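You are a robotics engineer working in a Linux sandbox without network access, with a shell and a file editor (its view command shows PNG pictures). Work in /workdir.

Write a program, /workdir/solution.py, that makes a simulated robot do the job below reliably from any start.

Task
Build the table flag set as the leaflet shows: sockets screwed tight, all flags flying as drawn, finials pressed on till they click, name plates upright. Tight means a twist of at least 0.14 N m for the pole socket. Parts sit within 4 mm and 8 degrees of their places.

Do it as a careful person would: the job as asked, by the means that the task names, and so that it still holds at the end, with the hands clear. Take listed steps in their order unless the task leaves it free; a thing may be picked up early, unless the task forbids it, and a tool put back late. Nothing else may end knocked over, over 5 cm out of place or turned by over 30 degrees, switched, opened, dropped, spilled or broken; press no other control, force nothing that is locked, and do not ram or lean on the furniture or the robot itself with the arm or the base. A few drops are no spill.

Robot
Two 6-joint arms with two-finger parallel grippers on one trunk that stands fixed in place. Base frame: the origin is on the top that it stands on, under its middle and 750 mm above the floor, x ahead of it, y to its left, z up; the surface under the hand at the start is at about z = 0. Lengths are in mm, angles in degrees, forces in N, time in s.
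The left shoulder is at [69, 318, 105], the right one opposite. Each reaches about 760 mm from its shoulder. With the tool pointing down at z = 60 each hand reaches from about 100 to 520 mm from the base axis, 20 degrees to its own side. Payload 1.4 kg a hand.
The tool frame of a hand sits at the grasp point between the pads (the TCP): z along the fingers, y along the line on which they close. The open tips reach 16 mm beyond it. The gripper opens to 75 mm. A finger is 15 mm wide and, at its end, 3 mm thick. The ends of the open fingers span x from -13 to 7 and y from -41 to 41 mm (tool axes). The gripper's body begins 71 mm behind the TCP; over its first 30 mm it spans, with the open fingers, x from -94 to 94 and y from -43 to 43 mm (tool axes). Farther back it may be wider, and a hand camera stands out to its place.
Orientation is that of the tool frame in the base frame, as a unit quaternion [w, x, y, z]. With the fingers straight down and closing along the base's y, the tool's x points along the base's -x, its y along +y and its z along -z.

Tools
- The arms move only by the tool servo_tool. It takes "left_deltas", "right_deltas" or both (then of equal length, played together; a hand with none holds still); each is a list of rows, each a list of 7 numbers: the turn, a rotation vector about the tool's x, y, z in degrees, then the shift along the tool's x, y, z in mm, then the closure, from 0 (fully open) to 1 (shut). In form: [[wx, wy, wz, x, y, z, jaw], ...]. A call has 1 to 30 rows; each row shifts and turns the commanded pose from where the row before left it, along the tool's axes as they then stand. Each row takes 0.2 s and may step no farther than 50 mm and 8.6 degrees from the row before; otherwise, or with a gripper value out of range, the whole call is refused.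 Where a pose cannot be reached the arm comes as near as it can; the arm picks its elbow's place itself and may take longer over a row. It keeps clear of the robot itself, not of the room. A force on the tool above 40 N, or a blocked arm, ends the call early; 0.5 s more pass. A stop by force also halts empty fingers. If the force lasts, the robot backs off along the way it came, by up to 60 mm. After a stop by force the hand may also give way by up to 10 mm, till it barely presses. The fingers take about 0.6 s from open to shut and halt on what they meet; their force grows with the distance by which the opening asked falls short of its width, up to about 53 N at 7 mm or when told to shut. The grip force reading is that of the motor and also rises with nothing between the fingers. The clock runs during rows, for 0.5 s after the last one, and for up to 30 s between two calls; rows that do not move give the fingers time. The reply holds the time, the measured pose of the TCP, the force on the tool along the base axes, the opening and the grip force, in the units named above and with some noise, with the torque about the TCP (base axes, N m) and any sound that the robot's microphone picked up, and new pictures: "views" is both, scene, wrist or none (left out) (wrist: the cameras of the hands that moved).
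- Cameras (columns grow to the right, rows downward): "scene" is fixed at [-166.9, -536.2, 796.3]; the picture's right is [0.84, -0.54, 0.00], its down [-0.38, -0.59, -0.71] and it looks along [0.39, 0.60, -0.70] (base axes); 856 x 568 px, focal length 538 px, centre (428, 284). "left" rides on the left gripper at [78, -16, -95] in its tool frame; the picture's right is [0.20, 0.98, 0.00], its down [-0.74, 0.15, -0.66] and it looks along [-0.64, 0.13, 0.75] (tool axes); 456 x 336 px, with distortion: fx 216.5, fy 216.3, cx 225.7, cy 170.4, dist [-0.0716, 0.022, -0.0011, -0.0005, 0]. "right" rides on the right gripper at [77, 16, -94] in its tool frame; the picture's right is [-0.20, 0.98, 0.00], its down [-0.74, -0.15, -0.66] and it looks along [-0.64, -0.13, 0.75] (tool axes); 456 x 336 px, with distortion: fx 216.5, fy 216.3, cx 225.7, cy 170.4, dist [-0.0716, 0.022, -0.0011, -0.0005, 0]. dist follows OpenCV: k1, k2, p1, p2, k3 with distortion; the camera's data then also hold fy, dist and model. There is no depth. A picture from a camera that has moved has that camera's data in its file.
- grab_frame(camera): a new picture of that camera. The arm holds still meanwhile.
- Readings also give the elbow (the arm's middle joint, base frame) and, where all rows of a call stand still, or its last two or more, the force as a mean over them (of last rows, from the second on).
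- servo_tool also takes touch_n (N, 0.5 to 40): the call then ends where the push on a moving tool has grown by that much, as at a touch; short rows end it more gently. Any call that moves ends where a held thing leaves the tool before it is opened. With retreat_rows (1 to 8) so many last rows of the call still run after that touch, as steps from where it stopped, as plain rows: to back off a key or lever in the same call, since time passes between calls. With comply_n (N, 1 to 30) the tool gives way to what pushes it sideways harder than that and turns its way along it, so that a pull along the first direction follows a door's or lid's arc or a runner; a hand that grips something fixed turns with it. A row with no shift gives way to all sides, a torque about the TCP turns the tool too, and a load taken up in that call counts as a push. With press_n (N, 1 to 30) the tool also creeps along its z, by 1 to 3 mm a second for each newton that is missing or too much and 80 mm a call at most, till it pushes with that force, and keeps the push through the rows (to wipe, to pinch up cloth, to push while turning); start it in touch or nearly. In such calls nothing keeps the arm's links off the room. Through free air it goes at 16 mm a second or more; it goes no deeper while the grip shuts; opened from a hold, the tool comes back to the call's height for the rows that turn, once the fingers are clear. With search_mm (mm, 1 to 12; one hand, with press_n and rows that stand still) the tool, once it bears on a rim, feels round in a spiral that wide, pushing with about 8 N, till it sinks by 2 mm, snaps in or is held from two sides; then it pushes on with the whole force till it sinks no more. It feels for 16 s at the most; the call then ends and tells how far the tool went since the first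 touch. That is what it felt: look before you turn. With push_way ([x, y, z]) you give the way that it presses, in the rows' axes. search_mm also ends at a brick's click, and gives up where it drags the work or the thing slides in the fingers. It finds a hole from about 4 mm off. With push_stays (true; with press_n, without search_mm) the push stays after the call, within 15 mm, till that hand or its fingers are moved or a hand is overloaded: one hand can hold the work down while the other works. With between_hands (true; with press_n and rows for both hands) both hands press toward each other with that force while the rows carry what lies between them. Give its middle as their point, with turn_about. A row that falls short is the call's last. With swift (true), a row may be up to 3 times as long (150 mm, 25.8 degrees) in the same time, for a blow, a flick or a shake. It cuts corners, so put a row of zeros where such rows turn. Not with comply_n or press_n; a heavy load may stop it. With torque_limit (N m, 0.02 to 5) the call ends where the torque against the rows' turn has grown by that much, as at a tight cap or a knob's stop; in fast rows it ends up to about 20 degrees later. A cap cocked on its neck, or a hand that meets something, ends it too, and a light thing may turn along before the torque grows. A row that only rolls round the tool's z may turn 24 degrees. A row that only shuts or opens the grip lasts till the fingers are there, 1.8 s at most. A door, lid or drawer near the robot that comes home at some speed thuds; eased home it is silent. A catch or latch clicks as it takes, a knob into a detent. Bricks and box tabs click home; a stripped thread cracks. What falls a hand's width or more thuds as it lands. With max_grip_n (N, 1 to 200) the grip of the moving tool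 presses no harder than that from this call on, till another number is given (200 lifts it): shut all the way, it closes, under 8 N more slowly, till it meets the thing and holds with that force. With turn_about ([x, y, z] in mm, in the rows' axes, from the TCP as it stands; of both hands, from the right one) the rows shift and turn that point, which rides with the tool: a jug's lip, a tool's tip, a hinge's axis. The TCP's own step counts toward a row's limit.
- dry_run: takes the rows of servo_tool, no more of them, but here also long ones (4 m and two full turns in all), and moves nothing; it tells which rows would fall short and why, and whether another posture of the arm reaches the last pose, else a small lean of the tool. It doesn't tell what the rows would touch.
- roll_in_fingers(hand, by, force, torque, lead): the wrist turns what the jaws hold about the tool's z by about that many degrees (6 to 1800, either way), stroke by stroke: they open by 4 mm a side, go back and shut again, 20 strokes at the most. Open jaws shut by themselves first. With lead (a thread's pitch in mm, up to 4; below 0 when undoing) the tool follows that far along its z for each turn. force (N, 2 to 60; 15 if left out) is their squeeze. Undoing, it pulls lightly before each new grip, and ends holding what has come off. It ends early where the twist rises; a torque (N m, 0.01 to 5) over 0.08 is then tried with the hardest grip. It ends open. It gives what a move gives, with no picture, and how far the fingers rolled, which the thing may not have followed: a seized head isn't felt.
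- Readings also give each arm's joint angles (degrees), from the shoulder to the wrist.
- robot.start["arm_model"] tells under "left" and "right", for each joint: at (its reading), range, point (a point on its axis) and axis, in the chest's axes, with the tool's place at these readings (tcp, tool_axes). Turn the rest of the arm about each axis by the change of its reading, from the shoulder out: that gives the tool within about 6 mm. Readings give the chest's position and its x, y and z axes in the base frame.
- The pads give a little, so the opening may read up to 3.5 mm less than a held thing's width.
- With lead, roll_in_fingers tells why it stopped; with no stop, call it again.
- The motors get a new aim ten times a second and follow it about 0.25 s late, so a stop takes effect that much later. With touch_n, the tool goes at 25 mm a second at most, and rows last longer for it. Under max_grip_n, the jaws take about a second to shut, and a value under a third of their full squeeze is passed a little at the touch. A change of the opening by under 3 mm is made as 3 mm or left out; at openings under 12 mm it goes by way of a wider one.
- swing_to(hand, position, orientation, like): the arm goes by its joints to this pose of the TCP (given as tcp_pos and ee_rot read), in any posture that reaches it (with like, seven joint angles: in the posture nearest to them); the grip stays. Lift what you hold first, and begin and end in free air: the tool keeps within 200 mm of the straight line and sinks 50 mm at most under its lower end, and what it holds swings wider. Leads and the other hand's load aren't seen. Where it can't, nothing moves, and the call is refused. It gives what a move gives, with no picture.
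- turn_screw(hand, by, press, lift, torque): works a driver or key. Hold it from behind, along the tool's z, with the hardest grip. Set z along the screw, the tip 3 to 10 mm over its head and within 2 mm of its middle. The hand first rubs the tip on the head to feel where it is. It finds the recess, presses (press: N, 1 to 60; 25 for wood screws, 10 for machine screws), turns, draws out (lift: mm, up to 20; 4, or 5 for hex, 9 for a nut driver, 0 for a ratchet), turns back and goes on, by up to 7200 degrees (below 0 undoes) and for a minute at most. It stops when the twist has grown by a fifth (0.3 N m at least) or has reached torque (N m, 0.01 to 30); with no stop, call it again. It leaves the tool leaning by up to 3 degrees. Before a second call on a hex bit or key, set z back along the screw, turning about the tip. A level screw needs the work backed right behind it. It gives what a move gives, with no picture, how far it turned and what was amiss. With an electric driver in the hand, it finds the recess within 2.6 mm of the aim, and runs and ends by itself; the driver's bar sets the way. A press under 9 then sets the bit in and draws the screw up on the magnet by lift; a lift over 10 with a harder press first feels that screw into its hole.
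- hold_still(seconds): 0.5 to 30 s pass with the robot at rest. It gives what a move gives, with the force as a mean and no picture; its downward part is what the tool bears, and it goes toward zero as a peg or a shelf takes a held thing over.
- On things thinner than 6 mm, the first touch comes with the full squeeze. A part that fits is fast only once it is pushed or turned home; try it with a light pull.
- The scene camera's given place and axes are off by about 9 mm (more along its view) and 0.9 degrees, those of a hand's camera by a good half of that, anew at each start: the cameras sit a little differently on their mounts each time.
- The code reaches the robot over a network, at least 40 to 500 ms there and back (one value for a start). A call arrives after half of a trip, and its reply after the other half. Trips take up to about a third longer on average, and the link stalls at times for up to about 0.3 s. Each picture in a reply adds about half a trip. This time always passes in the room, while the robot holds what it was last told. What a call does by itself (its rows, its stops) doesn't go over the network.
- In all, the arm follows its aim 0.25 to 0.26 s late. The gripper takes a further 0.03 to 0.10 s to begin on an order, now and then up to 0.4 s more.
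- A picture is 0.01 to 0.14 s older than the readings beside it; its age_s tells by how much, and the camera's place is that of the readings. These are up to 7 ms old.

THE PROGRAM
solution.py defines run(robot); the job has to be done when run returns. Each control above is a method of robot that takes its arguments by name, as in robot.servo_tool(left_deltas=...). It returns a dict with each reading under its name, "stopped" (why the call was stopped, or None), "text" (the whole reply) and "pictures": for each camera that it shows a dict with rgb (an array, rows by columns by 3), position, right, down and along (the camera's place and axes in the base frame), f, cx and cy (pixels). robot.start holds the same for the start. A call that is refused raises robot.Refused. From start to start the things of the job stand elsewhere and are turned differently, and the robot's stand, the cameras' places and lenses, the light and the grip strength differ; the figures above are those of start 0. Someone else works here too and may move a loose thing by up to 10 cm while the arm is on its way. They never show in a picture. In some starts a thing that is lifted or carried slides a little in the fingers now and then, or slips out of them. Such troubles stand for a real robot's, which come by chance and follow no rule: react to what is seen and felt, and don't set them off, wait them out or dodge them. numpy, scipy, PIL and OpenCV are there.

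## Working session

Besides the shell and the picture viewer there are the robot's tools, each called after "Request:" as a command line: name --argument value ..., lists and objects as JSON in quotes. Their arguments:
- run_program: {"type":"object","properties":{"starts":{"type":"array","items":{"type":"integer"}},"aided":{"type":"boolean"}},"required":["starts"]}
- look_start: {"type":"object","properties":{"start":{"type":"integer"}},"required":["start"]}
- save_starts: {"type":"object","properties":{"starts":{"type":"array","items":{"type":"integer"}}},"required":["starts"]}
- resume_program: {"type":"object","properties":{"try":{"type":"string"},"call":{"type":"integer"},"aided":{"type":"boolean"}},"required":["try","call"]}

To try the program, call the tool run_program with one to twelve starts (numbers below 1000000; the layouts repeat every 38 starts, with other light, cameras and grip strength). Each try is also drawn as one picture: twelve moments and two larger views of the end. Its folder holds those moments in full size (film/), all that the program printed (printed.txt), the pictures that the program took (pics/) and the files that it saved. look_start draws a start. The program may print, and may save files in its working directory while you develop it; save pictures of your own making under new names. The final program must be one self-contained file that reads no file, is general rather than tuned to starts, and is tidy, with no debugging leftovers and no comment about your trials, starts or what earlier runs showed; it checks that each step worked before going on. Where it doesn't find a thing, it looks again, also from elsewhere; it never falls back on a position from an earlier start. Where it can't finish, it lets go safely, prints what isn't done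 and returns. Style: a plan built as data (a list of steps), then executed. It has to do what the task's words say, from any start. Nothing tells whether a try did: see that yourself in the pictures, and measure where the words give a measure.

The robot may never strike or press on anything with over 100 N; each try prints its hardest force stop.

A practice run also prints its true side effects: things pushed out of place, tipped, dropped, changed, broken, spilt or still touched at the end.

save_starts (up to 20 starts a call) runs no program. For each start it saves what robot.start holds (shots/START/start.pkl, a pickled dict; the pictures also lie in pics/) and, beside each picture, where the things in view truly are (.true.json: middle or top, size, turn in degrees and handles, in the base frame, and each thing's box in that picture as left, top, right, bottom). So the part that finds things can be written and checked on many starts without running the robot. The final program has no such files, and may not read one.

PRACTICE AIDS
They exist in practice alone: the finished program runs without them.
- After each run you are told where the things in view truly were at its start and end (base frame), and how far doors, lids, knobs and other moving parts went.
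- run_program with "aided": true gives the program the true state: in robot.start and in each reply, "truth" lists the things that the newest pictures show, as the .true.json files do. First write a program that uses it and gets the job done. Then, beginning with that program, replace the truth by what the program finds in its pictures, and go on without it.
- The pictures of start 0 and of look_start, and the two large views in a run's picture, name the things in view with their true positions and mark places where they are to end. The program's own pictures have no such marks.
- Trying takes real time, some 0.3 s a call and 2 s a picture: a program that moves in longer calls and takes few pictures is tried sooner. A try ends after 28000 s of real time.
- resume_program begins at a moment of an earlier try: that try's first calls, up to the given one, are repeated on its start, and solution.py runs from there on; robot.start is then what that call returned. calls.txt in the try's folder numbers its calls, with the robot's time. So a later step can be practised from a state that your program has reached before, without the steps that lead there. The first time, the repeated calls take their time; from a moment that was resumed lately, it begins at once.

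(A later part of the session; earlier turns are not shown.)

```bash
cd /workdir && cat src/l_handling.py
```

```text
# ---------------------------------------------------------------- finding a part again

def look_round(cell, point, distance, count, views=(), **options):
    """The given views of a point and so many more, each from another side."""
    views = list(views)
    for _ in range(count):
        views.append(cell.look_at(point, distance, apart_from=views, **options))
    return views


def alike(one, other, kind):
    """Whether two poses of a kind of thing are about the same."""
    axis = [kind.middle, kind.middle + (0, 0, 15), kind.middle + (15 * (kind.size[X] > kind.size[Y] + 1), 0, 0)]
    return length(carry(one, axis) - carry(other, axis)).max() < 6


def carrier(cell, thing):
    """The board that a thing stands or lies on, if any."""
    feet = carry(thing.pose, thing.kind.corners)
    return next((board for board in cell.all(POLE_BOARD, FLAG_BOARD) if board is not thing and board.distance(feet).min() < 3), None)


def locate(cell, thing):
    """Finds a thing afresh from near, and gives the views. If it is not where it was, the hands look ever farther round."""
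    kind, others, board = thing.kind, cell.others(thing), carrier(cell, thing)
    for _ in range(3):
        spot, views, reach = thing.middle(), [], 10 + 0.4 * kind.size.max()
        for count in (2, 1, 1):
            views = look_round(cell, spot, 150 + 0.4 * kind.size.max(), count, views, skip=[thing])
            known = fit_thing(kind, thing.pose, views, others)
            found = [known] + search(kind, views, spot - reach, spot + reach, others)
            if not any(seen.support > 0.75 for seen in found):
                found += second_opinions(max(found, key=Thing.merit), views, others)
            best = max(found, key=lambda seen: seen.merit() + 0.06 * (seen is known))
            print(f"    {kind.name} scores {best.score:.2f} {best.support:.2f} (known {known.score:.2f} {known.support:.2f}), {length(best.middle() - spot):.1f} mm from where it was, lean {lean(best.pose):.0f}")
            if best.score < 0.2 or best.support > 0.7 and (len(views) > 2 or best.score > SURE and alike(best.pose, thing.pose, kind)):
                break
        if (best.score > 0.6 * SURE and kind.colours or best.support > 0.6) and length(best.middle() - spot) < 2 * reach:
            thing.pose, thing.score = best.pose, best.score
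            if kind is FLAGS[0]:
                thing.pose = stars_up(thing, [view.without(cell.all(*FLAGS[1:])) for view in views])
            return views
        print(f"the {kind.name} is not where it was")
        if board and not kind.colours:
            find_again(cell, board)
            board = None
            continue
        cell.views = look_round(cell, spot, 290, 2)
        found = search(kind, cell.views + views, spot - 170, spot + 170, others)
        if not found or found[0].score < 0.6 * SURE:
            cell.things = others
            try:
                found = find_for_sure(cell, kind, 1, *TABLE)
            finally:
                cell.things = others + [thing]
        thing.pose, cell.views = found[0].pose, []
    raise Trouble(f"the {kind.name} doesn't show clearly")


def move_along(cell, stand, to):
    """Sets the base or a board to a new pose, with all that is on it."""
    change = twist(untwist(to @ inverse(stand.pose)))
    load = cell.mounted.values() if stand is cell.base else [thing for thing in cell.loose(*PARTS) if carrier(cell, thing) is stand]
    for thing in (stand, *load):
        thing.pose = change @ thing.pose


def find_again(cell, stand):
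    """Looks for the base or a board that has been moved; a board is taken to have turned the least that its outline allows."""
    known = stand.pose
    try:
        locate(cell, stand)
    finally:
        found, stand.pose = stand.pose, known
    half_turn = 180 * (stand is not cell.base and abs(wrap(heading(found) - heading(known))) > 90)
    move_along(cell, stand, found @ turn(Z, half_turn))


def sight_stand(cell, stand, views, point):
    """The base or a board as the views show it near a point."""
    def fitted(aside):
        return fit_thing(stand.kind, shift(*stand.pose[:2, 3]) @ turn(Z, heading(stand.pose)) @ shift(*aside), views, cell.others(stand),
                         (3, 3, 0.8, 0.15, 0.15, 0.6), (6, 4, 3, 2), carry(inverse(stand.pose), [point])[0])

    seen = fitted((0, 0))
    if seen.support < 0.75:
        other = max(map(fitted, ((-7, 0), (7, 0), (-15, 0), (15, 0), (0, -7), (0, 7))), key=lambda seen: np.nan_to_num(seen.support))
        seen = other if other.support > seen.support + 0.1 else seen
    print(f"    {stand.kind.name} seen {seen.score:.2f} {seen.support:.2f}", carry(seen.pose @ inverse(stand.pose), [point])[0] - point, offset(seen.pose, stand.pose)[3:])
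    return seen


def confirm(cell, thing, view, views):
    """Checks in a new view that a thing is still where the older views showed it, and refines its pose."""
    slack, others = (1.5, 1.5, 1.5, 3, 3, 3), cell.others(thing)
    seen = fit_thing(thing.kind, thing.pose, [view], others, slack, (4, 3, 2))
    before = thing.pose
    if seen.support < (0.3 if cell.troubles else 0.42) and seen.score < 0.8 * min(thing.score, SURE):
        raise Trouble(f"the {thing.kind.name} has moved ({seen.score:.2f} {seen.support:.2f})")
    thing.pose = fit_thing(thing.kind, thing.pose, [view, *views], others, slack, (3, 2, 2)).pose
    print(f"    confirmed {seen.score:.2f} {seen.support:.2f}", offset(thing.pose, before))


# ---------------------------------------------------------------- taking and setting down

def gripping(arm):
    return -(4.5 if arm.grips.width > 6 else 2.6) < arm.width - arm.grips.width < 2.5


def check_grip(arm):
    """Looks how the held thing sits between the pads, and gives the picture. Cloth is too thin to be felt, so it has to be seen."""
    view, thing = arm.look().moved(np.eye(4), 0.05), arm.held
    empty = arm.width < 1.5
    if empty and arm.grips.width > 3 or fit_grasp(arm, [view]) < 0.35 and empty:
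        arm.held, thing.pose = None, shift(z=12 - thing.middle()[Z]) @ thing.pose
        raise Trouble(f"the {thing.kind.name} is not between the fingers")
    return view


def likely_turns(kind, start, views, angles):
    """The two turns of a pose about its own z, well apart, that go best with the colours in the views."""
    poses = start @ turn(Z, angles)
    scores = agreement(kind, poses, views)
    return [poses[scores.argmax()], poses[np.where(np.abs(wrap(angles - angles[scores.argmax()])) > 14, scores, -9).argmax()]]


def fit_grasp(arm, views):
    """Sets the held thing to where the views show it, and tells how well they do."""
    kind, before, rolls = arm.held.kind, inverse(arm.grasp), arm.grips.rolls
    frame = turn(Y, -np.degrees(np.arctan2(before[X, Z], before[Z, Z])))  # y along the closing line, z along the part
    pivot = carry(arm.grasp, [(-2, 0, 7)])[0] * (not rolls, not rolls, 1)
    views = [view.moved(frame @ inverse(arm.tool), view.sway) for view in views]

    def fitted(start, prior, loose=1.0, aside=np.zeros(6)):
        slack = np.array((1.2 * loose, 0.4, 1.2 * loose, 1, 2.5 * loose, 5 if rolls else 1))
        start = nudge(start @ shift(*pivot), aside) @ shift(*-pivot)
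        return fit_outline(kind.drawn, start, views, slack, reaches=(4, 3, 2, 2), prior=prior, pivot=pivot)

    starts = [frame @ before]
    if rolls:
        starts += likely_turns(kind, starts[0], views, np.arange(-60, 61, 3))
    prior = frame @ inverse(arm.taken)
    fits = [fitted(start, prior @ turn(Z, rolls * heading(inverse(prior) @ start))) for start in starts]
    best = max(fits, key=lambda fit: fit.support * ramp(fit.count, 0, fits[0].count + 1) + 0.03 * (fit is fits[0]))
    start = best.pose
    if best.support < 0.75:
        slides = np.concatenate([np.column_stack(grid((-4, 0, 4), [0], (-8, -4, 0, 4, 8), [0], (-10, 0, 10), [0])),
                                 np.column_stack(grid((-3, 3), [0], (-3, 3), [0], range(30, 331, 25), [0]))])
        slid = max((fitted(start, None, 2, slide) for slide in slides), key=lambda fit: fit.support * min(fit.count / max(best.count, 1), 1))
        if slid.support > best.support + 0.12:
            print(f"the {kind.name} has slid in the fingers ({best.support:.2f})")
            best, arm.taken = slid, inverse(slid.pose) @ frame
    print(f"    in hand: width {arm.width:.1f} support {best.support:.2f} n {best.count}", offset(best.pose @ shift(*pivot), frame @ before @ shift(*pivot)), best.spread)
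    arm.grasp = twist(untwist(inverse(best.pose) @ frame))
    arm.held.pose = arm.tool @ inverse(arm.grasp)
    return best.support


def side_views(cell, arm, earlier):
    """Pictures of the held part's foot from the other hand, placed by where they show this hand.

    One is enough if the last of the earlier views looks at the foot from the side, too."""
    part, views = arm.held, []
    foot, hand = part.pose[:3, 3], gripper_pieces(arm.tool, arm.width)
    solids = [Solid(carry(T, solid.corners), solid.colour) for solid, T in hand + [(solid, part.pose) for solid in part.kind.drawn]]
    slanting = earlier[-1].shows([foot - 10 * UP]) > 0.5 and unit(earlier[-1].camera[:3, 3] - foot)[Z] < 0.8
    cell.busy = arm
    try:
        for _ in range(3):
            view = cell.look_at(foot, 165, skip=[part], square_to=(earlier + views)[-1], elevation=25)
            fit = fit_outline(solids, best_shift(solids, np.eye(4), [view], 10), [view], (3, 3, 3, 0.05, 0.05, 0.05), reaches=(4, 3, 2), pivot=foot)
            print(f"    side view {fit.support:.2f} n {fit.count}", fit.pose[:3, 3], "way", unit(view.camera[:3, 3] - foot))
            view = view.moved(inverse(fit.pose), 0.4)
            view.covers = view.covers + hand
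            view.open = np.uint8(255) * view.open_area(2)
            views += [view] * (fit.support > 0.4)
            if len(views) + slanting >= 2:
                break
    except Trouble as trouble:
        print(trouble)
    try:
        cell.park(cell.other(arm))
    finally:
        cell.busy = None
    return views


def close_on(arm, thing, grips, grasp):
    """Shuts the fingers on a thing that lies about as planned between them; the pads bring it into their middle."""
    arm.set_opening(0, max_grip_n=grips.force)
    arm.grips = grips
    if not gripping(arm):
        width = arm.width
        arm.set_opening(grips.opening)
        raise Trouble(f"the fingers missed the {thing.kind.name} and shut to {width:.0f} mm")
    arm.held, arm.riders, arm.grasp = thing, {}, grasp @ twist(untwist(inverse(thing.pose @ grasp) @ arm.tool) * (1, 0, 1, 0, 1, 0))
    arm.taken = arm.grasp


def let_go(arm):
    arm.held = None
    arm.set_opening(arm.grips.opening)


def withdraw(arm, by=APPROACH):
    """Draws the hand back along its fingers, as far as its joints allow."""
    tools = arm.tool @ shift(z=np.linspace(0, -by, 9))
    arm.glide(tools[np.cumprod(arm.leeway(arm.solve(tools[1:])) > 0).sum()], 8)


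def take_hold(arm, thing, move):
    """Goes the last stretch to a thing, and shuts the fingers on it."""
    tool = thing.pose @ move.grasp
    arm.glide(tool @ shift(z=-19), 8)
    arm.line_up(tool @ shift(z=-10), tool[:3, Z], 1.1)
    arm.glide(tool @ shift(z=move.grips.press), 4)
    print("    pick miss", offset(arm.tool, tool))
    if length(offset(arm.tool, tool)[3:]) > 2.2 or length(offset(arm.tool, tool)[:3]) > 9:
        raise Trouble(f"the hand doesn't get square to the {thing.kind.name}")
    close_on(arm, thing, move.grips, move.grasp)


def pick(cell, thing, move, views, rise):
    """Takes a thing and lifts it; if its board comes up with it, both are set back."""
    arm, board = move.arm, carrier(cell, thing)
    thing.missed += (thing.pose @ move.grasp,)
    cell.go(arm, arm.solve(thing.pose @ move.grasp @ shift(z=-APPROACH)), move.grips.opening)
    view = arm.look()
    confirm(cell, thing, view, views)
    board_shows = board and sight_stand(cell, board, [view], thing.middle()).support > 0.6
    take_hold(arm, thing, move)
    taken = arm.tool
    arm.glide(shift(z=rise) @ taken, 8)
    view = check_grip(arm)
    if board_shows and sight_stand(cell, board, [view], taken[:3, 3]).support < 0.3:
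        arm.glide(taken, 4)
        let_go(arm)
        cell.lost.add(board)
        raise Trouble(f"the {thing.kind.name} sticks in its {board.kind.name}")
    thing.missed = thing.missed[:-1]


def set_down(cell, move, rise):
    arm = move.arm
    cell.go(arm, arm.solve(shift(z=rise) @ move.goal @ arm.grasp))
    check_grip(arm)
    tool = move.goal @ arm.grasp
    arm.glide(shift(z=14) @ tool, 8)
    arm.line_up(shift(z=5) @ tool, -UP, 1.5, 2)
    arm.glide(tool, 3)
    print("    set down miss", offset(arm.tool, tool))
    thing = arm.held
    let_go(arm)
    thing.pose = move.resting
    withdraw(arm)


# ---------------------------------------------------------------- pushing with a fingertip

POKES = np.array([turn(Z, towards) @ turn(Y, 180 - tilt) @ turn(Z, roll)
                  for towards in range(0, 360, 20) for tilt in (10, 20, 30, 42, 55) for roll in range(0, 360, 30)])
POKE_RISE, SHOVE = 25.0, 45.0


def touching_poses(faces, postures, dip):
    """For each posture of the shut fingers, the tool's poses as their tips touch upright faces, dipped that far below the top.

    A face's frame sits on its top edge, and its y points the way of the push."""
    tips = moved_balls(postures, SHUT_FINGERS)
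    sunk = -dip - (tips[..., 2] - tips[..., 3]).min(-1)
    tips[..., 2] += sunk[:, None]
    dipped = np.sqrt(np.maximum(tips[..., 3] ** 2 - np.maximum(tips[..., 2], 0) ** 2, 0))
    along, ahead = faces[:, :3, X], faces[:, :3, Y]
    reach = np.where(dipped[..., None] > 0, tips[..., :3] @ ahead.T + dipped[..., None], -np.inf).max(1) + 0.6
    middle = np.average(tips[..., :3], 1, np.broadcast_to(dipped[..., None], tips[..., :3].shape)) @ along.T
    return pose(postures[:, None, :3, :3], faces[:, :3, 3] - middle[..., None] * along - reach[..., None] * ahead + sunk[:, None, None] * UP)


def best_poke(space, paths, most):
    """The cost and the posture of the best of these paths of the tool; only the so many that are easiest to reach are looked at."""
    costs = (180 - lean(paths[:, 0])) / 25 + reach_costs(space.arm, paths.reshape(-1, 4, 4), POKE_RISE).reshape(paths.shape[:2]).max(1)
    paths, costs = cheap_first(paths, costs, most)
    for tools in np.swapaxes(paths, 0, 1):
        free = np.isfinite(costs)
        costs[free] += room_costs(space, tools[free], POKE_RISE) / paths.shape[1]
    return (costs.min(), pose(paths[costs.argmin(), 0, :3, :3])) if len(costs) else (np.inf, None)


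def poke(arm, tools):
    """Comes down to the first pose of a path, pushes along it, and leaves upward."""
    arm.glide(tools[0], 6)
    arm.follow(arm.postures(tools[1:]))
    print("    pushed", offset(arm.tool, tools[-1]))
    arm.glide(shift(*(6 * unit(tools[-2, :3, 3] - tools[-1, :3, 3]) + 2 * UP)) @ arm.tool, 4)
    arm.glide(shift(z=POKE_RISE) @ arm.tool, 8)
    withdraw(arm, 22)


def best_shove(cell, errand):
    """An arm, a path of its tool and the way that a lying thing then goes, for a push to where it is easier to take."""
    thing, others, choices = errand.thing, cell.others(errand.thing), []
    body = carry(thing.pose, thing.kind.solids[0].corners)
    middle, top, height = body.mean(0), body[:, Z].max(), np.ptp(body[:, Z])
    points = np.pad(np.concatenate([thing.kind.corners, thing.kind.balls[:, :3]]), ((0, 0), (0, 1)))
    for face in turn(Z, np.arange(0, 360, 20)):
        way = face[:3, Y]
        slides = pose(position=np.outer(np.linspace(0, SHOVE, 8), way))
        gaps = gap_to_things(moved_balls(shift(z=3) @ slides @ thing.pose, points), others)
        if gaps.min() < min(gaps[0], 1) - 0.7:
            continue
        behind, found = ((middle - body) @ way).max(), []
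        faces = shift(*middle[:2], top) @ face @ shift(y=np.array([-behind - 4, SHOVE - height / 2]))
        for dip, arm in itertools.product((height - 3.5, height - 7, height - 10.5), cell.free_arms()):
            if dip > 1.5 and not any(np.isfinite(cost) for cost, *_ in found if dip < height - 4):
                paths = touching_poses(faces, POKES, dip)
                tips = moved_balls(paths, SHUT_FINGERS)
                paths = paths[(gap_to_things(tips, others).min(1) > 1.5) & (gap_to_things(tips[:, 0], [thing]) > 1)]
                found.append((*best_poke(cell.space(arm, work_hand(arm, 0), [thing]), paths, 300), dip, arm) if len(paths) else (np.inf,))
        cost, *best = min(found, key=lambda choice: choice[0], default=(np.inf,))
        if np.isfinite(cost):
            posture, dip, arm = best
            shoved = Thing(thing.kind, slides[-1] @ thing.pose)
            room = min(other.distance(shoved.middle()[None] + 20 * UP)[0] for other in others if other.kind not in (SOCKET, FINIAL))
            cost += min([14] + [costs.min() for *_, costs in holds(cell, errand, shoved)]) - min(room, 70) / 12 + (height - dip) / 4 + cell.rng.random()
            first, last = touching_poses(faces, posture[None], dip)[0]
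            choices.append((cost, arm, nudge(first, offset(last, first) * np.r_[0, eased(14)][:, None]), slides[-1]))
            print("      shove", heading(face, Y), cost, arm.name, dip, room)
    return min(choices, key=lambda choice: choice[0])[1:] if choices else None


def shove(cell, errand, views):
    """Pushes a thing that no hand gets round to where there is more room; tells whether a finger got to it."""
    thing, choice = errand.thing, best_shove(cell, errand)
    if not choice:
        return False
    (arm, tools, slide), before = choice, thing.middle()
    print("    shove", arm.name, before, slide[:3, 3], 180 - lean(tools[0]))
    cell.go(arm, arm.postures(shift(z=POKE_RISE) @ tools[0]), 0)
    confirm(cell, thing, arm.look(), views)
    tools = shift(*thing.middle() - before) @ tools
    arm.line_up(shift(z=14) @ tools[0], -UP, 1.5, 2)
    thing.pose, thing.missed = slide @ thing.pose, ()
    poke(arm, tools)
    return True


# ---------------------------------------------------------------- getting a part into the right grip

@dataclass
class Errand:
    """A thing that is to get to a goal.

    move(arm, grips, grasps, costs) gives the cheapest Move there, or None. rests are the ways to leave the thing
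    on the table between two grips, from the last to the first: its pose, and the leans at which it may be let go."""
    thing: Thing
    grips: tuple
    rise: float
    move: callable
    rests: tuple = ()


LIFT, LOW_LIFT = 35.0, 20.0


def holds(cell, errand, thing):
    """The ways in which the thing is held or could be taken, as (arm, grips, grasps, costs)."""
    arm = cell.holder(thing)
    if arm:
        return [(arm, arm.grips, arm.grasp[None], np.zeros(1))]
    rise = errand.rise if thing is errand.thing else LIFT
    options = [(arm, grips, *pick_options(cell, arm, thing, grips, rise, [errand.thing])) for arm in cell.arms for grips in errand.grips]
    return [option for option in options if len(option[2])]


def free_spots(cell, thing):
    """Places on the bare table for a thing, far apart, those with most room and nearest to the base first."""
    room = np.min([other.distance(cell.bare + 5 * UP) for other in cell.others(thing)], 0) - thing.kind.size.max() / 2
    worth = np.minimum(room, 55) - 0.06 * length(cell.bare - cell.base.middle()) - 0.12 * np.abs(cell.bare[:, X] - 290)
    worth[room < 10] = -np.inf
    while np.isfinite(worth.max()):
        spot = cell.bare[worth.argmax()]
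        worth[length(cell.bare - spot) < 70] = -np.inf
        yield spot


def resting_moves(cell, thing, options, rest, leans):
    """Moves that leave a thing on the table in a certain way, at one free spot after the other."""
    upright = lean(rest) < 10 and abs(thing.kind.size[X] - thing.kind.size[Y]) < 1
    for spot in itertools.islice(free_spots(cell, thing), 8):
        for yaws in np.split(np.arange(0, 360, 15), 1 if upright else 4):
            yaw, tilt = grid(yaws, leans)
            goals = shift(*spot) @ turn(Z, yaw) @ turn(Y, tilt) @ rest
            goals[:, 2, 3] += 0.5 - carry(goals, thing.kind.corners)[..., 2].min(1)
            move = cheapest(cheapest_move(cell, arm, thing, grips, grasps, costs, goals, (tilt / 12) ** 2, LIFT)
                            for arm, grips, grasps, costs in options)
            if move:
                move.resting = shift(*spot) @ turn(Z, yaw[np.abs(goals - move.goal).sum((1, 2)).argmin()]) @ rest
                yield move


def next_move(cell, errand, thing, stops):
    """The first move of a cheap way to the goal with at most so many stops on the table, at the cost of the whole way."""
    options = holds(cell, errand, thing)
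    found = [cheapest(errand.move(*option) for option in options)]
    for later, (rest, leans) in enumerate(errand.rests[:stops] if options else ()):
        if any(found):
            break
        for move in itertools.islice(resting_moves(cell, errand.thing, options, rest, leans), 8):
            onward = next_move(cell, errand, Thing(thing.kind, move.resting), later)
            if onward:
                move.cost += onward.cost + 3
                found.append(move)
            if len(found) > (3 if thing is errand.thing else 1):
                break
    return cheapest(found)


def easiest(cell, errands):
    """Of the errands for parts that are all alike, the one whose part is in hand, or else the one that costs least."""
    def cost(errand):
        move = next_move(cell, errand, errand.thing, len(errand.rests))
        return (move.cost if move else 50) + 6 * errand.thing.tries

    errands = [errand for errand in errands if cell.holder(errand.thing)] or errands
    return min(errands, key=cost) if len(errands) > 1 else errands[0]


def any_grip(arm, grips, grasps, costs):
    """The move of an errand that has no goal but to get the thing into a hand."""
    return Move(costs.min(), arm, grips, grasps[costs.argmin()], np.eye(4)) if len(costs) else None


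def best_meeting(cell, giver, errand, away):
    """A posture in which an arm holds out a thing that it carries, and the other arm's move with it, which begins with a shift away."""
    thing, taker, count, found = errand.thing, cell.other(giver), 4000, []
    carried, tools = giver.load()[thing], pose(Rotation.random(count, cell.rng).as_matrix())
    tools[:, :3, 3] = cell.rng.uniform((200, -60, 140), (380, 60, 280), (count, 3)) - tools[:, :3, :3] @ carry(carried, [thing.kind.middle])[0]
    tools, costs = cheap_first(tools, reach_costs(giver, tools, 0) + 2 * giver.side * tools[:, Y, Z] + 2 * cell.rng.random(count), 300)
    for tool, cost in list(zip(*cheap_first(tools, np.where(cell.space(giver).clearance(giver.solve(tools)) > 20, costs, np.inf), 80))):
        for grips in errand.grips:
            space = cell.space(taker, gripper_balls(taker.side, grips.opening), [thing], giver.solve(tool))
            takes = tool @ carried @ np.array([grips.tools, shift(*away) @ grips.tools])
            free, costs = cheap_first(np.arange(len(grips.tools)), grips.costs + reach_costs(taker, takes[0], 0) + reach_costs(taker, takes[1], 0), 100)
            for some in takes:
                free, costs = cheap_first(free, costs + room_costs(space, some[free], 0), 100)
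            move = errand.move(taker, grips, grips.tools[free], cost + costs)
            found += [(giver.solve(tool), move)] * bool(move)
        if len(found) > 20:
            break
    if not found:
        raise Trouble(f"both hands don't get to the {thing.kind.name}")
    return min(found, key=lambda meeting: meeting[1].cost)


def meet(cell, giver, errand, away=(0, 0, 0)):
    """Has the other hand grip a thing that one hand carries; that one is then busy holding it still."""
    thing, (posture, move) = errand.thing, best_meeting(cell, giver, errand, away)
    print("    meet", giver.name, move.cost, move.grips.width, move.grasp[:3, 3])
    cell.go(giver, posture)
    check_grip(giver)
    cell.busy, taker = giver, move.arm
    views = [cell.look_at(thing.middle(), 190, skip=[thing], elevation=35)]
    views.append(cell.look_at(thing.middle(), 190, skip=[thing], apart_from=views, elevation=35))
    cell.go(taker, taker.postures(thing.pose @ move.grasp @ shift(z=-APPROACH)), move.grips.opening)
    views.append(taker.look())
    for view in views:
        view.covers = view.covers + gripper_pieces(giver.tool, giver.width)
    seen = max((fit_thing(thing.kind, start, views, cell.others(thing), (5, 5, 5, 4, 4, 4))
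                for start in (thing.pose, best_shift(thing.kind.drawn, thing.pose, views, 14))), key=lambda seen: seen.score)
    print(f"    offered {seen.score:.2f} {seen.support:.2f}", offset(seen.pose, thing.pose))
    if not seen.support > 0.5:
        raise Trouble(f"the {thing.kind.name} is not where the {giver.name} hand holds it out")
    thing.pose = seen.pose
    take_hold(taker, thing, move)


def hand_over(cell, giver):
    """Of two hands that grip the same load, has the busy one let go and leave."""
    let_go(giver)
    withdraw(giver, 50)
    cell.busy = cell.other(giver)
    cell.park(giver)
    cell.busy = None
    check_grip(cell.other(giver))


def fetch(cell, kind, errand_for, k):
    """Gets a part of a kind into a hand, if need be by way of the table, so that it can go to place k; gives that move."""
    for arm in cell.arms:
        if arm.held is not None and arm.held.kind is not kind:
            put_away(cell, arm)
    errand = easiest(cell, [errand_for(cell, thing, k) for thing in cell.loose(kind)])
    thing = errand.thing
    thing.tries += 1
    shoves = 0
    for _ in range(12):
        holder = cell.holder(thing)
        if not holder:
            views = locate(cell, thing)
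            thing.pose = squared_up(thing.pose) if kind in (SOCKET, FINIAL, POLE) else thing.pose
        move = next_move(cell, errand, thing, len(errand.rests))
        if (not move or len(thing.missed) > 1) and not holder and shoves < 4 and (kind in (SOCKET, FINIAL) or lean(thing.pose) > 45):
            shoves += 1
            if shove(cell, errand, views):
                continue
        if not move:
            raise Trouble(f"no way is found to move the {kind.name}")
        print(f"    move: {move.arm.name} cost {move.cost:.1f} w {move.grips.width} grasp at", move.grasp[:3, 3], f"tilt {180 - lean(move.grasp):.0f} goal", move.goal[:3, 3], f"lean {lean(move.goal):.0f}")
        if not holder:
            pick(cell, thing, move, views, errand.rise)
        elif move.resting is None:
            return move
        else:
            set_down(cell, move, LIFT)
    raise Trouble(f"the {kind.name} can't be got into a fit grip")


def put_away(cell, arm):
    """Leaves what a hand holds on the table."""
    options = [(arm, arm.grips, arm.grasp[None], np.zeros(1))]
    for rest in arm.held.kind.rests[::-1]:
        for move in resting_moves(cell, arm.held, options, rest, (0, -11, 10, -22, 20)):
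            return set_down(cell, move, LIFT)
    raise Trouble(f"there is no place to leave the {arm.held.kind.name}")
```

```bash
cd /workdir && cat src/h_parts.py src/s_plan.py src/o_poles.py src/g_planning.py
```

```text
# ---------------------------------------------------------------- the set's parts
# A part's frame sits at the middle of its foot, z up. The base's x runs to the right as the leaflet shows it.

BASE_TOP, STUD_TOP, SLOT_TOP, BOARD_TOP, HOLDER_TOP = 22.0, 33.0, 30.0, 8.0, 34.0
STUDS = ((-135, 18), (-30, 18), (75, 18))
SLOTS = ((-95, -30), (110, -30))
HOLDERS = ((-60, 70), (0, 70), (60, 70))
RACKS = ((0, -90), (0, -55))
PLINTH = Solid([(x * (164.7 - short), y * (44.4 - narrow), z) for x in (1, -1) for y in (1, -1) for z, short, narrow in
                ((0, 0.6, 0.6), (0.6, 0, 0.6), (0.6, 0.6, 0), (19.2, 0, 1.8), (19.2, 1.8, 0), (21, 1.8, 1.8))], "mahogany")
BASE = Kind("base", [PLINTH] + [lathe([(21, 2.6), (33.5, 2.6)], "steel", at) for at in STUDS]
            + [box((x - 48.6, x + 48.6), (y - 6.7, y + 6.7), *layer) for x, y in SLOTS for layer in (((21, 29.6),), ((29.65, 29.7), "brass"))],
            ("mahogany", "brass"), rims=[box((x - 46.1, x + 46.1), (y - 3.5, y + 3.5), (29.75, 29.8), "rim") for x, y in SLOTS])
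SLAB = box((-99.4, 99.4), (-109.6, 109.6), (0, BOARD_TOP), "wood")
BOARD = Kind("board", [SLAB], ("wood",))
POLE_BOARD = Kind("pole board", [SLAB] + [lathe([(BOARD_TOP, 10), (HOLDER_TOP, 10)], None, at) for at in HOLDERS], ("wood",))
FLAG_BOARD = Kind("flag board", [SLAB] + [lathe([(BOARD_TOP, 4), (33, 4)], None, (x, 83)) for x in (-60, 0, 60)]
                  + [box((x - 50, x + 50), (y - 7, y + 7), (BOARD_TOP, 18)) for x, y in RACKS], ("wood",))
SOCKET = Kind("socket", [lathe([(0, 13.5), (14, 13.5)], "brass"), lathe([(14, 8.65), (38, 8.65)], "brass")],
              ("brass",), ((0, 0), (0, 101), (0, 180)), [rim(38.05, 8.6), rim(38.15, 4.2), rim(-0.05, 13.4), rim(-0.15, 3), rim(14.05, 13.4)])
FINIAL = Kind("finial", [lathe([(0, 7.15), (9, 7.2), (12, 7.75), (15, 7.6), (18, 6.2), (27.5, 0.3)], "brass")],
              ("brass",), ((0, 0), (0, 86), (0, 106)), [rim(-0.05, 7.1), rim(-0.15, 4.3)])
POLE = Kind("pole", [lathe([(0, 3.85), (157, 3.85), (158, 3.1)], "steel"), lathe([(78.6, 6.4), (82.8, 6.4)], "steel")], (), ((0, 0), (0, 90)))
POLE_END = lathe([(-13, 3.85), (-1, 3.85), (0, 3.1)], "steel")
BARE_TOP = Kind("pole top", [POLE_END, lathe([(-50, 3.85), (-13, 3.85)], "steel"), lathe([(-158, 3.85), (-50, 3.85)])], rims=[rim(0.05, 3.2)])
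CLAD_TOP = Kind("pole top", [POLE_END, lathe([(-38, 7.3), (-15, 7.3)], "sleeve"), lathe([(-75, 7.3), (-38, 7.3)])], rims=[rim(0.05, 3.2)])


def flag(name, bands, emblem=None):
    """A flag from its bands as (bottom, top, colour) and its emblem as (x, z, half width, half height, colour)."""
    solids = [lathe([(0, 7.3), (60, 7.3)], "pale")] + [box((7, 90.8), (-0.6, 0.6), band[:2], band[2]) for band in bands]
    if emblem:
        x, z, wide, high, colour = emblem
        solids.append(Solid([(x + wide * np.cos(a), y, z + high * np.sin(a)) for a in np.radians(range(0, 360, 30)) for y in (-0.7, 0.7)], colour))
    return Kind(name, solids, tuple(dict.fromkeys(solid.colour for solid in solids[1:] + solids[:1])), ((0, 0), (90, 0), (-90, 0)), [rim(-0.05, 7.2)])


FLAGS = (flag("Chinese flag", [(2, 58, "red")], (21, 44.5, 5, 5, "brass")),
         flag("office flag", [(10.5, 58, "blue"), (6.5, 10.5, "brass"), (2, 6.5, "blue")], (48.5, 36, 17, 14, "pale")),
         flag("German flag", [(20.7, 39.3, "red"), (2, 20.7, "brass"), (39.3, 58, "black")]))
PLATES = (Kind("China plate", [box((-44.7, 44.7), (-1.9, 1.9), (0, 34.2), "brass")], ("brass",), ((0, 0), (90, 0))),
          Kind("Germany plate", [box((-44.7, 44.7), (-1.9, 1.9), (0, 34.2), "steel")], (), ((0, 0), (90, 0))))
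PARTS = (SOCKET, POLE, FINIAL, *FLAGS, *PLATES)

HEAP = Solid([(15 + long * np.cos(a), wide * np.sin(a), z) for z, long, wide in ((45, 135, 100), (95, 120, 90), (150, 60, 50))
              for a in np.radians(range(0, 360, 30))])
TRAY = Kind("laundry tray", [box((-145.5, 145.5), (-109.5, 109.5), (0, 61), "grey"), HEAP])
LEADS = Kind("tray of leads", [box((-107, 107), (-258, 258), (0, 10.5), "black")], ("black",))
LEAFLET = Kind("leaflet", [box((-230, 230), (0, 325), (-25, 3))])


# ---------------------------------------------------------------- the plan

@dataclass(eq=False)
class Step:
    """One piece of the job, and the kind of part and the place that it is about.

    Stages come in the leaflet's order; within a stage, the order is free."""
    stage: int
    text: str
    action: callable
    kind: Kind = None
    place: int = None
    done: bool = False
    troubles: int = 0


def make_plan():
    places = list(enumerate(("China", "office", "Germany")))
    return [Step(0, "look round", survey),
            Step(1, "find the parts", take_stock),
            Step(2, "pull apart any flags that are stuck together", untangle_flags),
            *(Step(3, f"screw the {name} socket tight", fit_socket, SOCKET, k) for k, name in places),
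            *(Step(4, f"stand the {name} pole in its socket", place_pole, POLE, k) for k, name in places),
            *(Step(5, f"fly the {name} flag", fit_flag, FLAGS[k], k) for k, name in places[::-1]),
            *(Step(6, f"press on the {name} finial", press_finial, FINIAL, k) for k, name in places),
            *(Step(7, f"stand the {kind.name} in its slot", stand_plate, kind, k) for k, kind in enumerate(PLATES)),
            Step(8, "check that all flags still fly as drawn", check_flags)]


MOST_TROUBLES = 6


def attempt(robot, text, action, *arguments):
    """Does something, and tells whether it worked."""
    try:
        action(*arguments)
        return True
    except (Trouble, robot.Refused, ArithmeticError, LookupError, ValueError) as trouble:
        print(f"{text}: {trouble}")
        return False


def back_off(cell, arm):
    """Takes a hand out of its work, the way it came, and sees what it still holds."""
    tight = cell.space(arm).clearance(arm.joints)[0] < 8
    if arm.held is not None and gripping(arm):
        if tight:
            arm.glide(shift(z=np.clip(arm.arrived[2, 3] - arm.tool[2, 3], 12, 100)) @ arm.tool, 4)
    elif tight:
        if arm.held is None and arm.opening == 0 and arm.width > 3:
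            let_go(arm)
        withdraw(arm, 30)
    if arm.held is not None:
        check_grip(arm)


def recover(cell, afresh):
    """Gets ready for another try after trouble; to begin afresh, the hands put down what they hold."""
    cell.busy, cell.zones = None, []
    for arm in cell.arms:
        attempt(cell.robot, "back off", back_off, cell, arm)
    for thing in list(cell.lost):
        seats = [place for place, part in cell.mounted.items() if part is thing]
        attempt(cell.robot, f"find the {thing.kind.name}", *((check_seat, cell, *seats[0]) if seats else (find_again, cell, thing)))
    cell.lost.clear()
    for arm in cell.arms:
        if arm.held is not None and afresh(arm.held):
            attempt(cell.robot, "put the part down", put_away, cell, arm)


def open_steps(cell, steps):
    """The steps still to do, the next one first. A part that has left its seat opens its step again."""
    held = [arm.held.kind for arm in cell.arms if arm.held]
    return sorted((step for step in steps if not step.done or step.kind and (step.kind, step.place) not in cell.mounted),
                  key=lambda step: (step.stage, step.kind not in held, step.troubles))


def carry_out(cell, steps):
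    while (step := next(iter(open_steps(cell, steps)), None)) and step.troubles < MOST_TROUBLES:
        cell.troubles = step.troubles
        step.done = attempt(cell.robot, step.text, step.action, cell, *[step.place] * bool(step.kind))
        if not step.done:
            step.troubles += 1
            recover(cell, lambda part: step.troubles % 2 == 0 and len(part.kind.rests) > 1)


def clear_hands(cell):
    recover(cell, lambda part: True)
    for arm in cell.arms:
        attempt(cell.robot, "park", cell.park, arm)


def run(robot):
    cell, steps = Cell(robot), make_plan()
    carry_out(cell, steps)
    clear_hands(cell)
    left = [step.text for step in open_steps(cell, steps)]
    print("not done: " + "; ".join(left) if left else "the flag set is built")


# ---------------------------------------------------------------- poles

POLE_GRIPS = Grips(POLE, 7.7, 24, 30, lambda x, height, tilt, depth: ((height - 60) / 45) ** 2 + ((abs(tilt) - 55) / 40) ** 2 + ((depth - 5) / 7) ** 2 + (tilt > 0),
                   [0], (48, 56, 64, 100, 120, 140), ROUND, np.arange(-130, 131, 10), (2, 6, 10))
POLE_SEATED, SOCKET_DEPTH = 36.0, 24.0
COLLAR_TOP, POLE_TOP = POLE_SEATED + 83, POLE_SEATED + 158


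def pole_errand(cell, pole, k):
    def move(arm, grips, grasps, costs):
        return cheapest_move(cell, arm, pole, grips, grasps, costs, all_round(seat(cell, STUDS[k], POLE_SEATED)), 0, 40)

    return Errand(pole, (POLE_GRIPS,), 40, move)


def place_pole(cell, k):
    if (POLE, k) in cell.mounted:
        return check_seat(cell, POLE, k)
    move = fetch(cell, POLE, pole_errand, k)
    arm, pole = move.arm, move.arm.held
    insert(cell, move, cell.base, SOCKET_DEPTH, (1.3, 1.3), 10, watched=True)
    lower(arm, seat(cell, STUDS[k], POLE_SEATED), SOCKET_DEPTH, 14)
    sight_base(cell, [check_grip(arm)], seat(cell, STUDS[k], POLE_SEATED)[:3, 3])
    astray = (inverse(seat(cell, STUDS[k], POLE_SEATED)) @ pole.pose @ shift(z=SOCKET_DEPTH))[:2, 3]
    print("    pole astray", astray)
    if length(astray) > 8:
        raise Trouble("the pole stands beside its socket")
    let_go(arm)
    pole.pose, cell.mounted[POLE, k] = seat(cell, STUDS[k], POLE_SEATED), pole
    withdraw(arm)
    check_seat(cell, POLE, k, arm.look())


# ---------------------------------------------------------------- keeping clear

FAR = 30.0  # clearances beyond this all count the same
TRAVEL_MARGIN = 14.0
RETREATS = ((0, 35), (40, 0), (0, 80), (40, 60), (90, 0), (0, 140), (90, 120))  # back along the fingers, and up
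JOINT_WEIGHTS = np.array([1.3, 1.3, 1.1, 1, 1, 0.9])


def gap_to_things(balls, things):
    """For each set of balls (..., n, 4), the least gap to the table and the things."""
    flat = balls.reshape(-1, 4)
    gaps = np.minimum(flat[:, 2] - flat[:, 3], FAR)
    lows, highs = (flat[:, :3] - flat[:, 3:] - FAR).T.copy(), (flat[:, :3] + flat[:, 3:] + FAR).T.copy()
    low_all, high_all = lows.min(1), highs.max(1)
    for thing in things:
        low, high = thing.bounds()
        if (low < high_all).all() and (high > low_all).all():
            near = np.flatnonzero(np.all([(lows[k] < high[k]) & (highs[k] > low[k]) for k in range(3)], 0))
            if len(near):
                gaps[near] = np.minimum(gaps[near], thing.distance(flat[near, :3]) - flat[near, 3])
    return gaps.reshape(balls.shape[:-1]).min(-1)


def gap_between(some, others):
    apart = length(some[..., :, None, :3] - others[..., None, :, :3]) - some[..., :, None, 3] - others[..., None, :, 3]
    return apart.min((-1, -2))


class Space:
    """The room that one arm has: things stand in it, and the other arm keeps still in the given posture."""

    def __init__(self, arm, things, other, other_joints, hand, skip=()):
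        self.arm, self.things, self.hand = arm, things, hand
        rough = other.hand(other.width, skip)[2 * len(FINGER_BALLS) - 1:]
        self.other = np.concatenate([other.body(other_joints), moved_balls(other.frames(other_joints)[6], np.concatenate([rough, FINGER_HULL]))])

    def gaps(self, q):
        """For each posture, the least gap to what stands round the arm, and that to itself or to a posture that it must avoid."""
        q = np.atleast_2d(q)
        if len(q) > 400:
            return np.concatenate([self.gaps(part) for part in np.array_split(q, len(q) // 300 + 1)])
        frames, body = self.arm.frames(q), self.arm.body(q)
        tool, wrist = frames[:, 6], carry(inverse(self.arm.build.root), frames[:, 4, :3, 3])
        hand, guarded = moved_balls(tool, self.hand), moved_balls(tool, GUARDED_HULL)
        rough = np.concatenate([hand[:, 2 * len(FINGER_BALLS)::2], hand[:, 2 * len(FINGER_BALLS) + len(HAND_BALLS)][:, None],
                                moved_balls(tool, FINGER_HULL)], 1)
        outer = [gap_to_things(np.concatenate([hand, body[:, 4:]], 1), self.things), gap_between(np.concatenate([rough, body[:, 6:]], 1), self.other) - 10]
        own = [gap_between(rough, body[:, :12]) - 4, gap_between(guarded, body[:, 2:3]), gap_between(guarded, GUARDED_FEET),
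               gap_between(guarded, self.other[:3]) - 36, 1.5 * (q[:, 2] - 25), length(wrist[:, :2]) - 60]  # the last two: the elbow stretched, the wrist over the first joint
        shunned = [2 * (length((q - posture) * JOINT_WEIGHTS) - 10) for posture in self.arm.shunned]
        return np.column_stack([np.min(outer, 0), np.min(own + shunned, 0)])

    def clearance(self, q):
        return self.gaps(q).min(1)

    def route(self, start, goal, margin=TRAVEL_MARGIN):
        """Postures through which the arm gets from start to goal in straight lines of its joints, or None."""
        arm, ends = self.arm, np.array([start, goal])
        end_tools, end_gaps = arm.frames(ends)[:, 6], self.gaps(ends)

        def advance(a, b):
            """How far the way from one posture to another is free."""
            line = np.linspace(a, b, int(np.abs(a - b).max() / 1.6) + 3)
            for first in range(0, len(line), 24):
                tools = arm.frames(line[first:first + 24])[:, 6]
                away = length(tools[:, None, :3, 3] - end_tools[:, :3, 3]) + 50 * length(tools[:, None, :3, Z] - end_tools[:, :3, Z])
                tight = (self.gaps(line[first:first + 24]) < np.minimum(margin, (end_gaps - 1.5 + 0.12 * away[..., None]).min(1))).any(1)
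                if tight.any():
                    return line[int(0.8 * (first + tight.argmax()))]
            return b

        def grow(tree, target):
            chain = tree[length((np.array([chain[-1] for chain in tree]) - target) * JOINT_WEIGHTS).argmin()]
            longer = chain + [advance(chain[-1], target)]
            tree += [longer] * int(np.abs(longer[-1] - chain[-1]).max() > 2)
            return longer

        def shortened(chain):
            last = next((k for k in range(len(chain) - 1, 1, -1) if advance(chain[0], chain[k]) is chain[k]), 1)
            return [chain[last]] + (shortened(chain[last:]) if last < len(chain) - 1 else [])

        if advance(start, goal) is goal:
            return [goal]
        rng, trees, routes = np.random.default_rng(0), ([[start]], [[goal]]), []
        for count in range(900):
            own, other = trees[count % 2], trees[1 - count % 2]
            root = own[rng.integers(len(own)) * (count >= 2 * len(RETREATS))][-1]
            if count < 2 * len(RETREATS) or rng.random() < 0.4:
                tool, (back, up) = arm.frames(root)[6], RETREATS[count // 2 % len(RETREATS)]
                target = arm.solve(nudge(tool, np.r_[up * UP - back * tool[:3, Z], 0, 0, 0] + rng.normal(size=6) * (count > 30) * (15, 15, 15, 8, 8, 8)))
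            else:
                target = root + rng.choice([0, 0.5]) * (ends.mean(0) - root) + rng.normal(size=6) * rng.choice([8, 16, 30]) - (0, 10, 0, 5, 0, 0)
            if np.isfinite(target).all():
                one = grow(own, np.clip(target, JOINT_LOW + arm.build.zero + 3, JOINT_HIGH + arm.build.zero - 3))
                two = grow(other, one[-1])
                if two[-1] is one[-1]:
                    routes.append(shortened((one + two[-2::-1])[::1 - count % 2 * 2]))
            if len(routes) * count > 60:
                break
        if not routes and margin > 8:
            return self.route(start, goal, margin - 3.5)
        return min(routes, key=lambda stops: (length(np.diff([start] + stops, axis=0) * JOINT_WEIGHTS) + 25).sum(), default=None)
```

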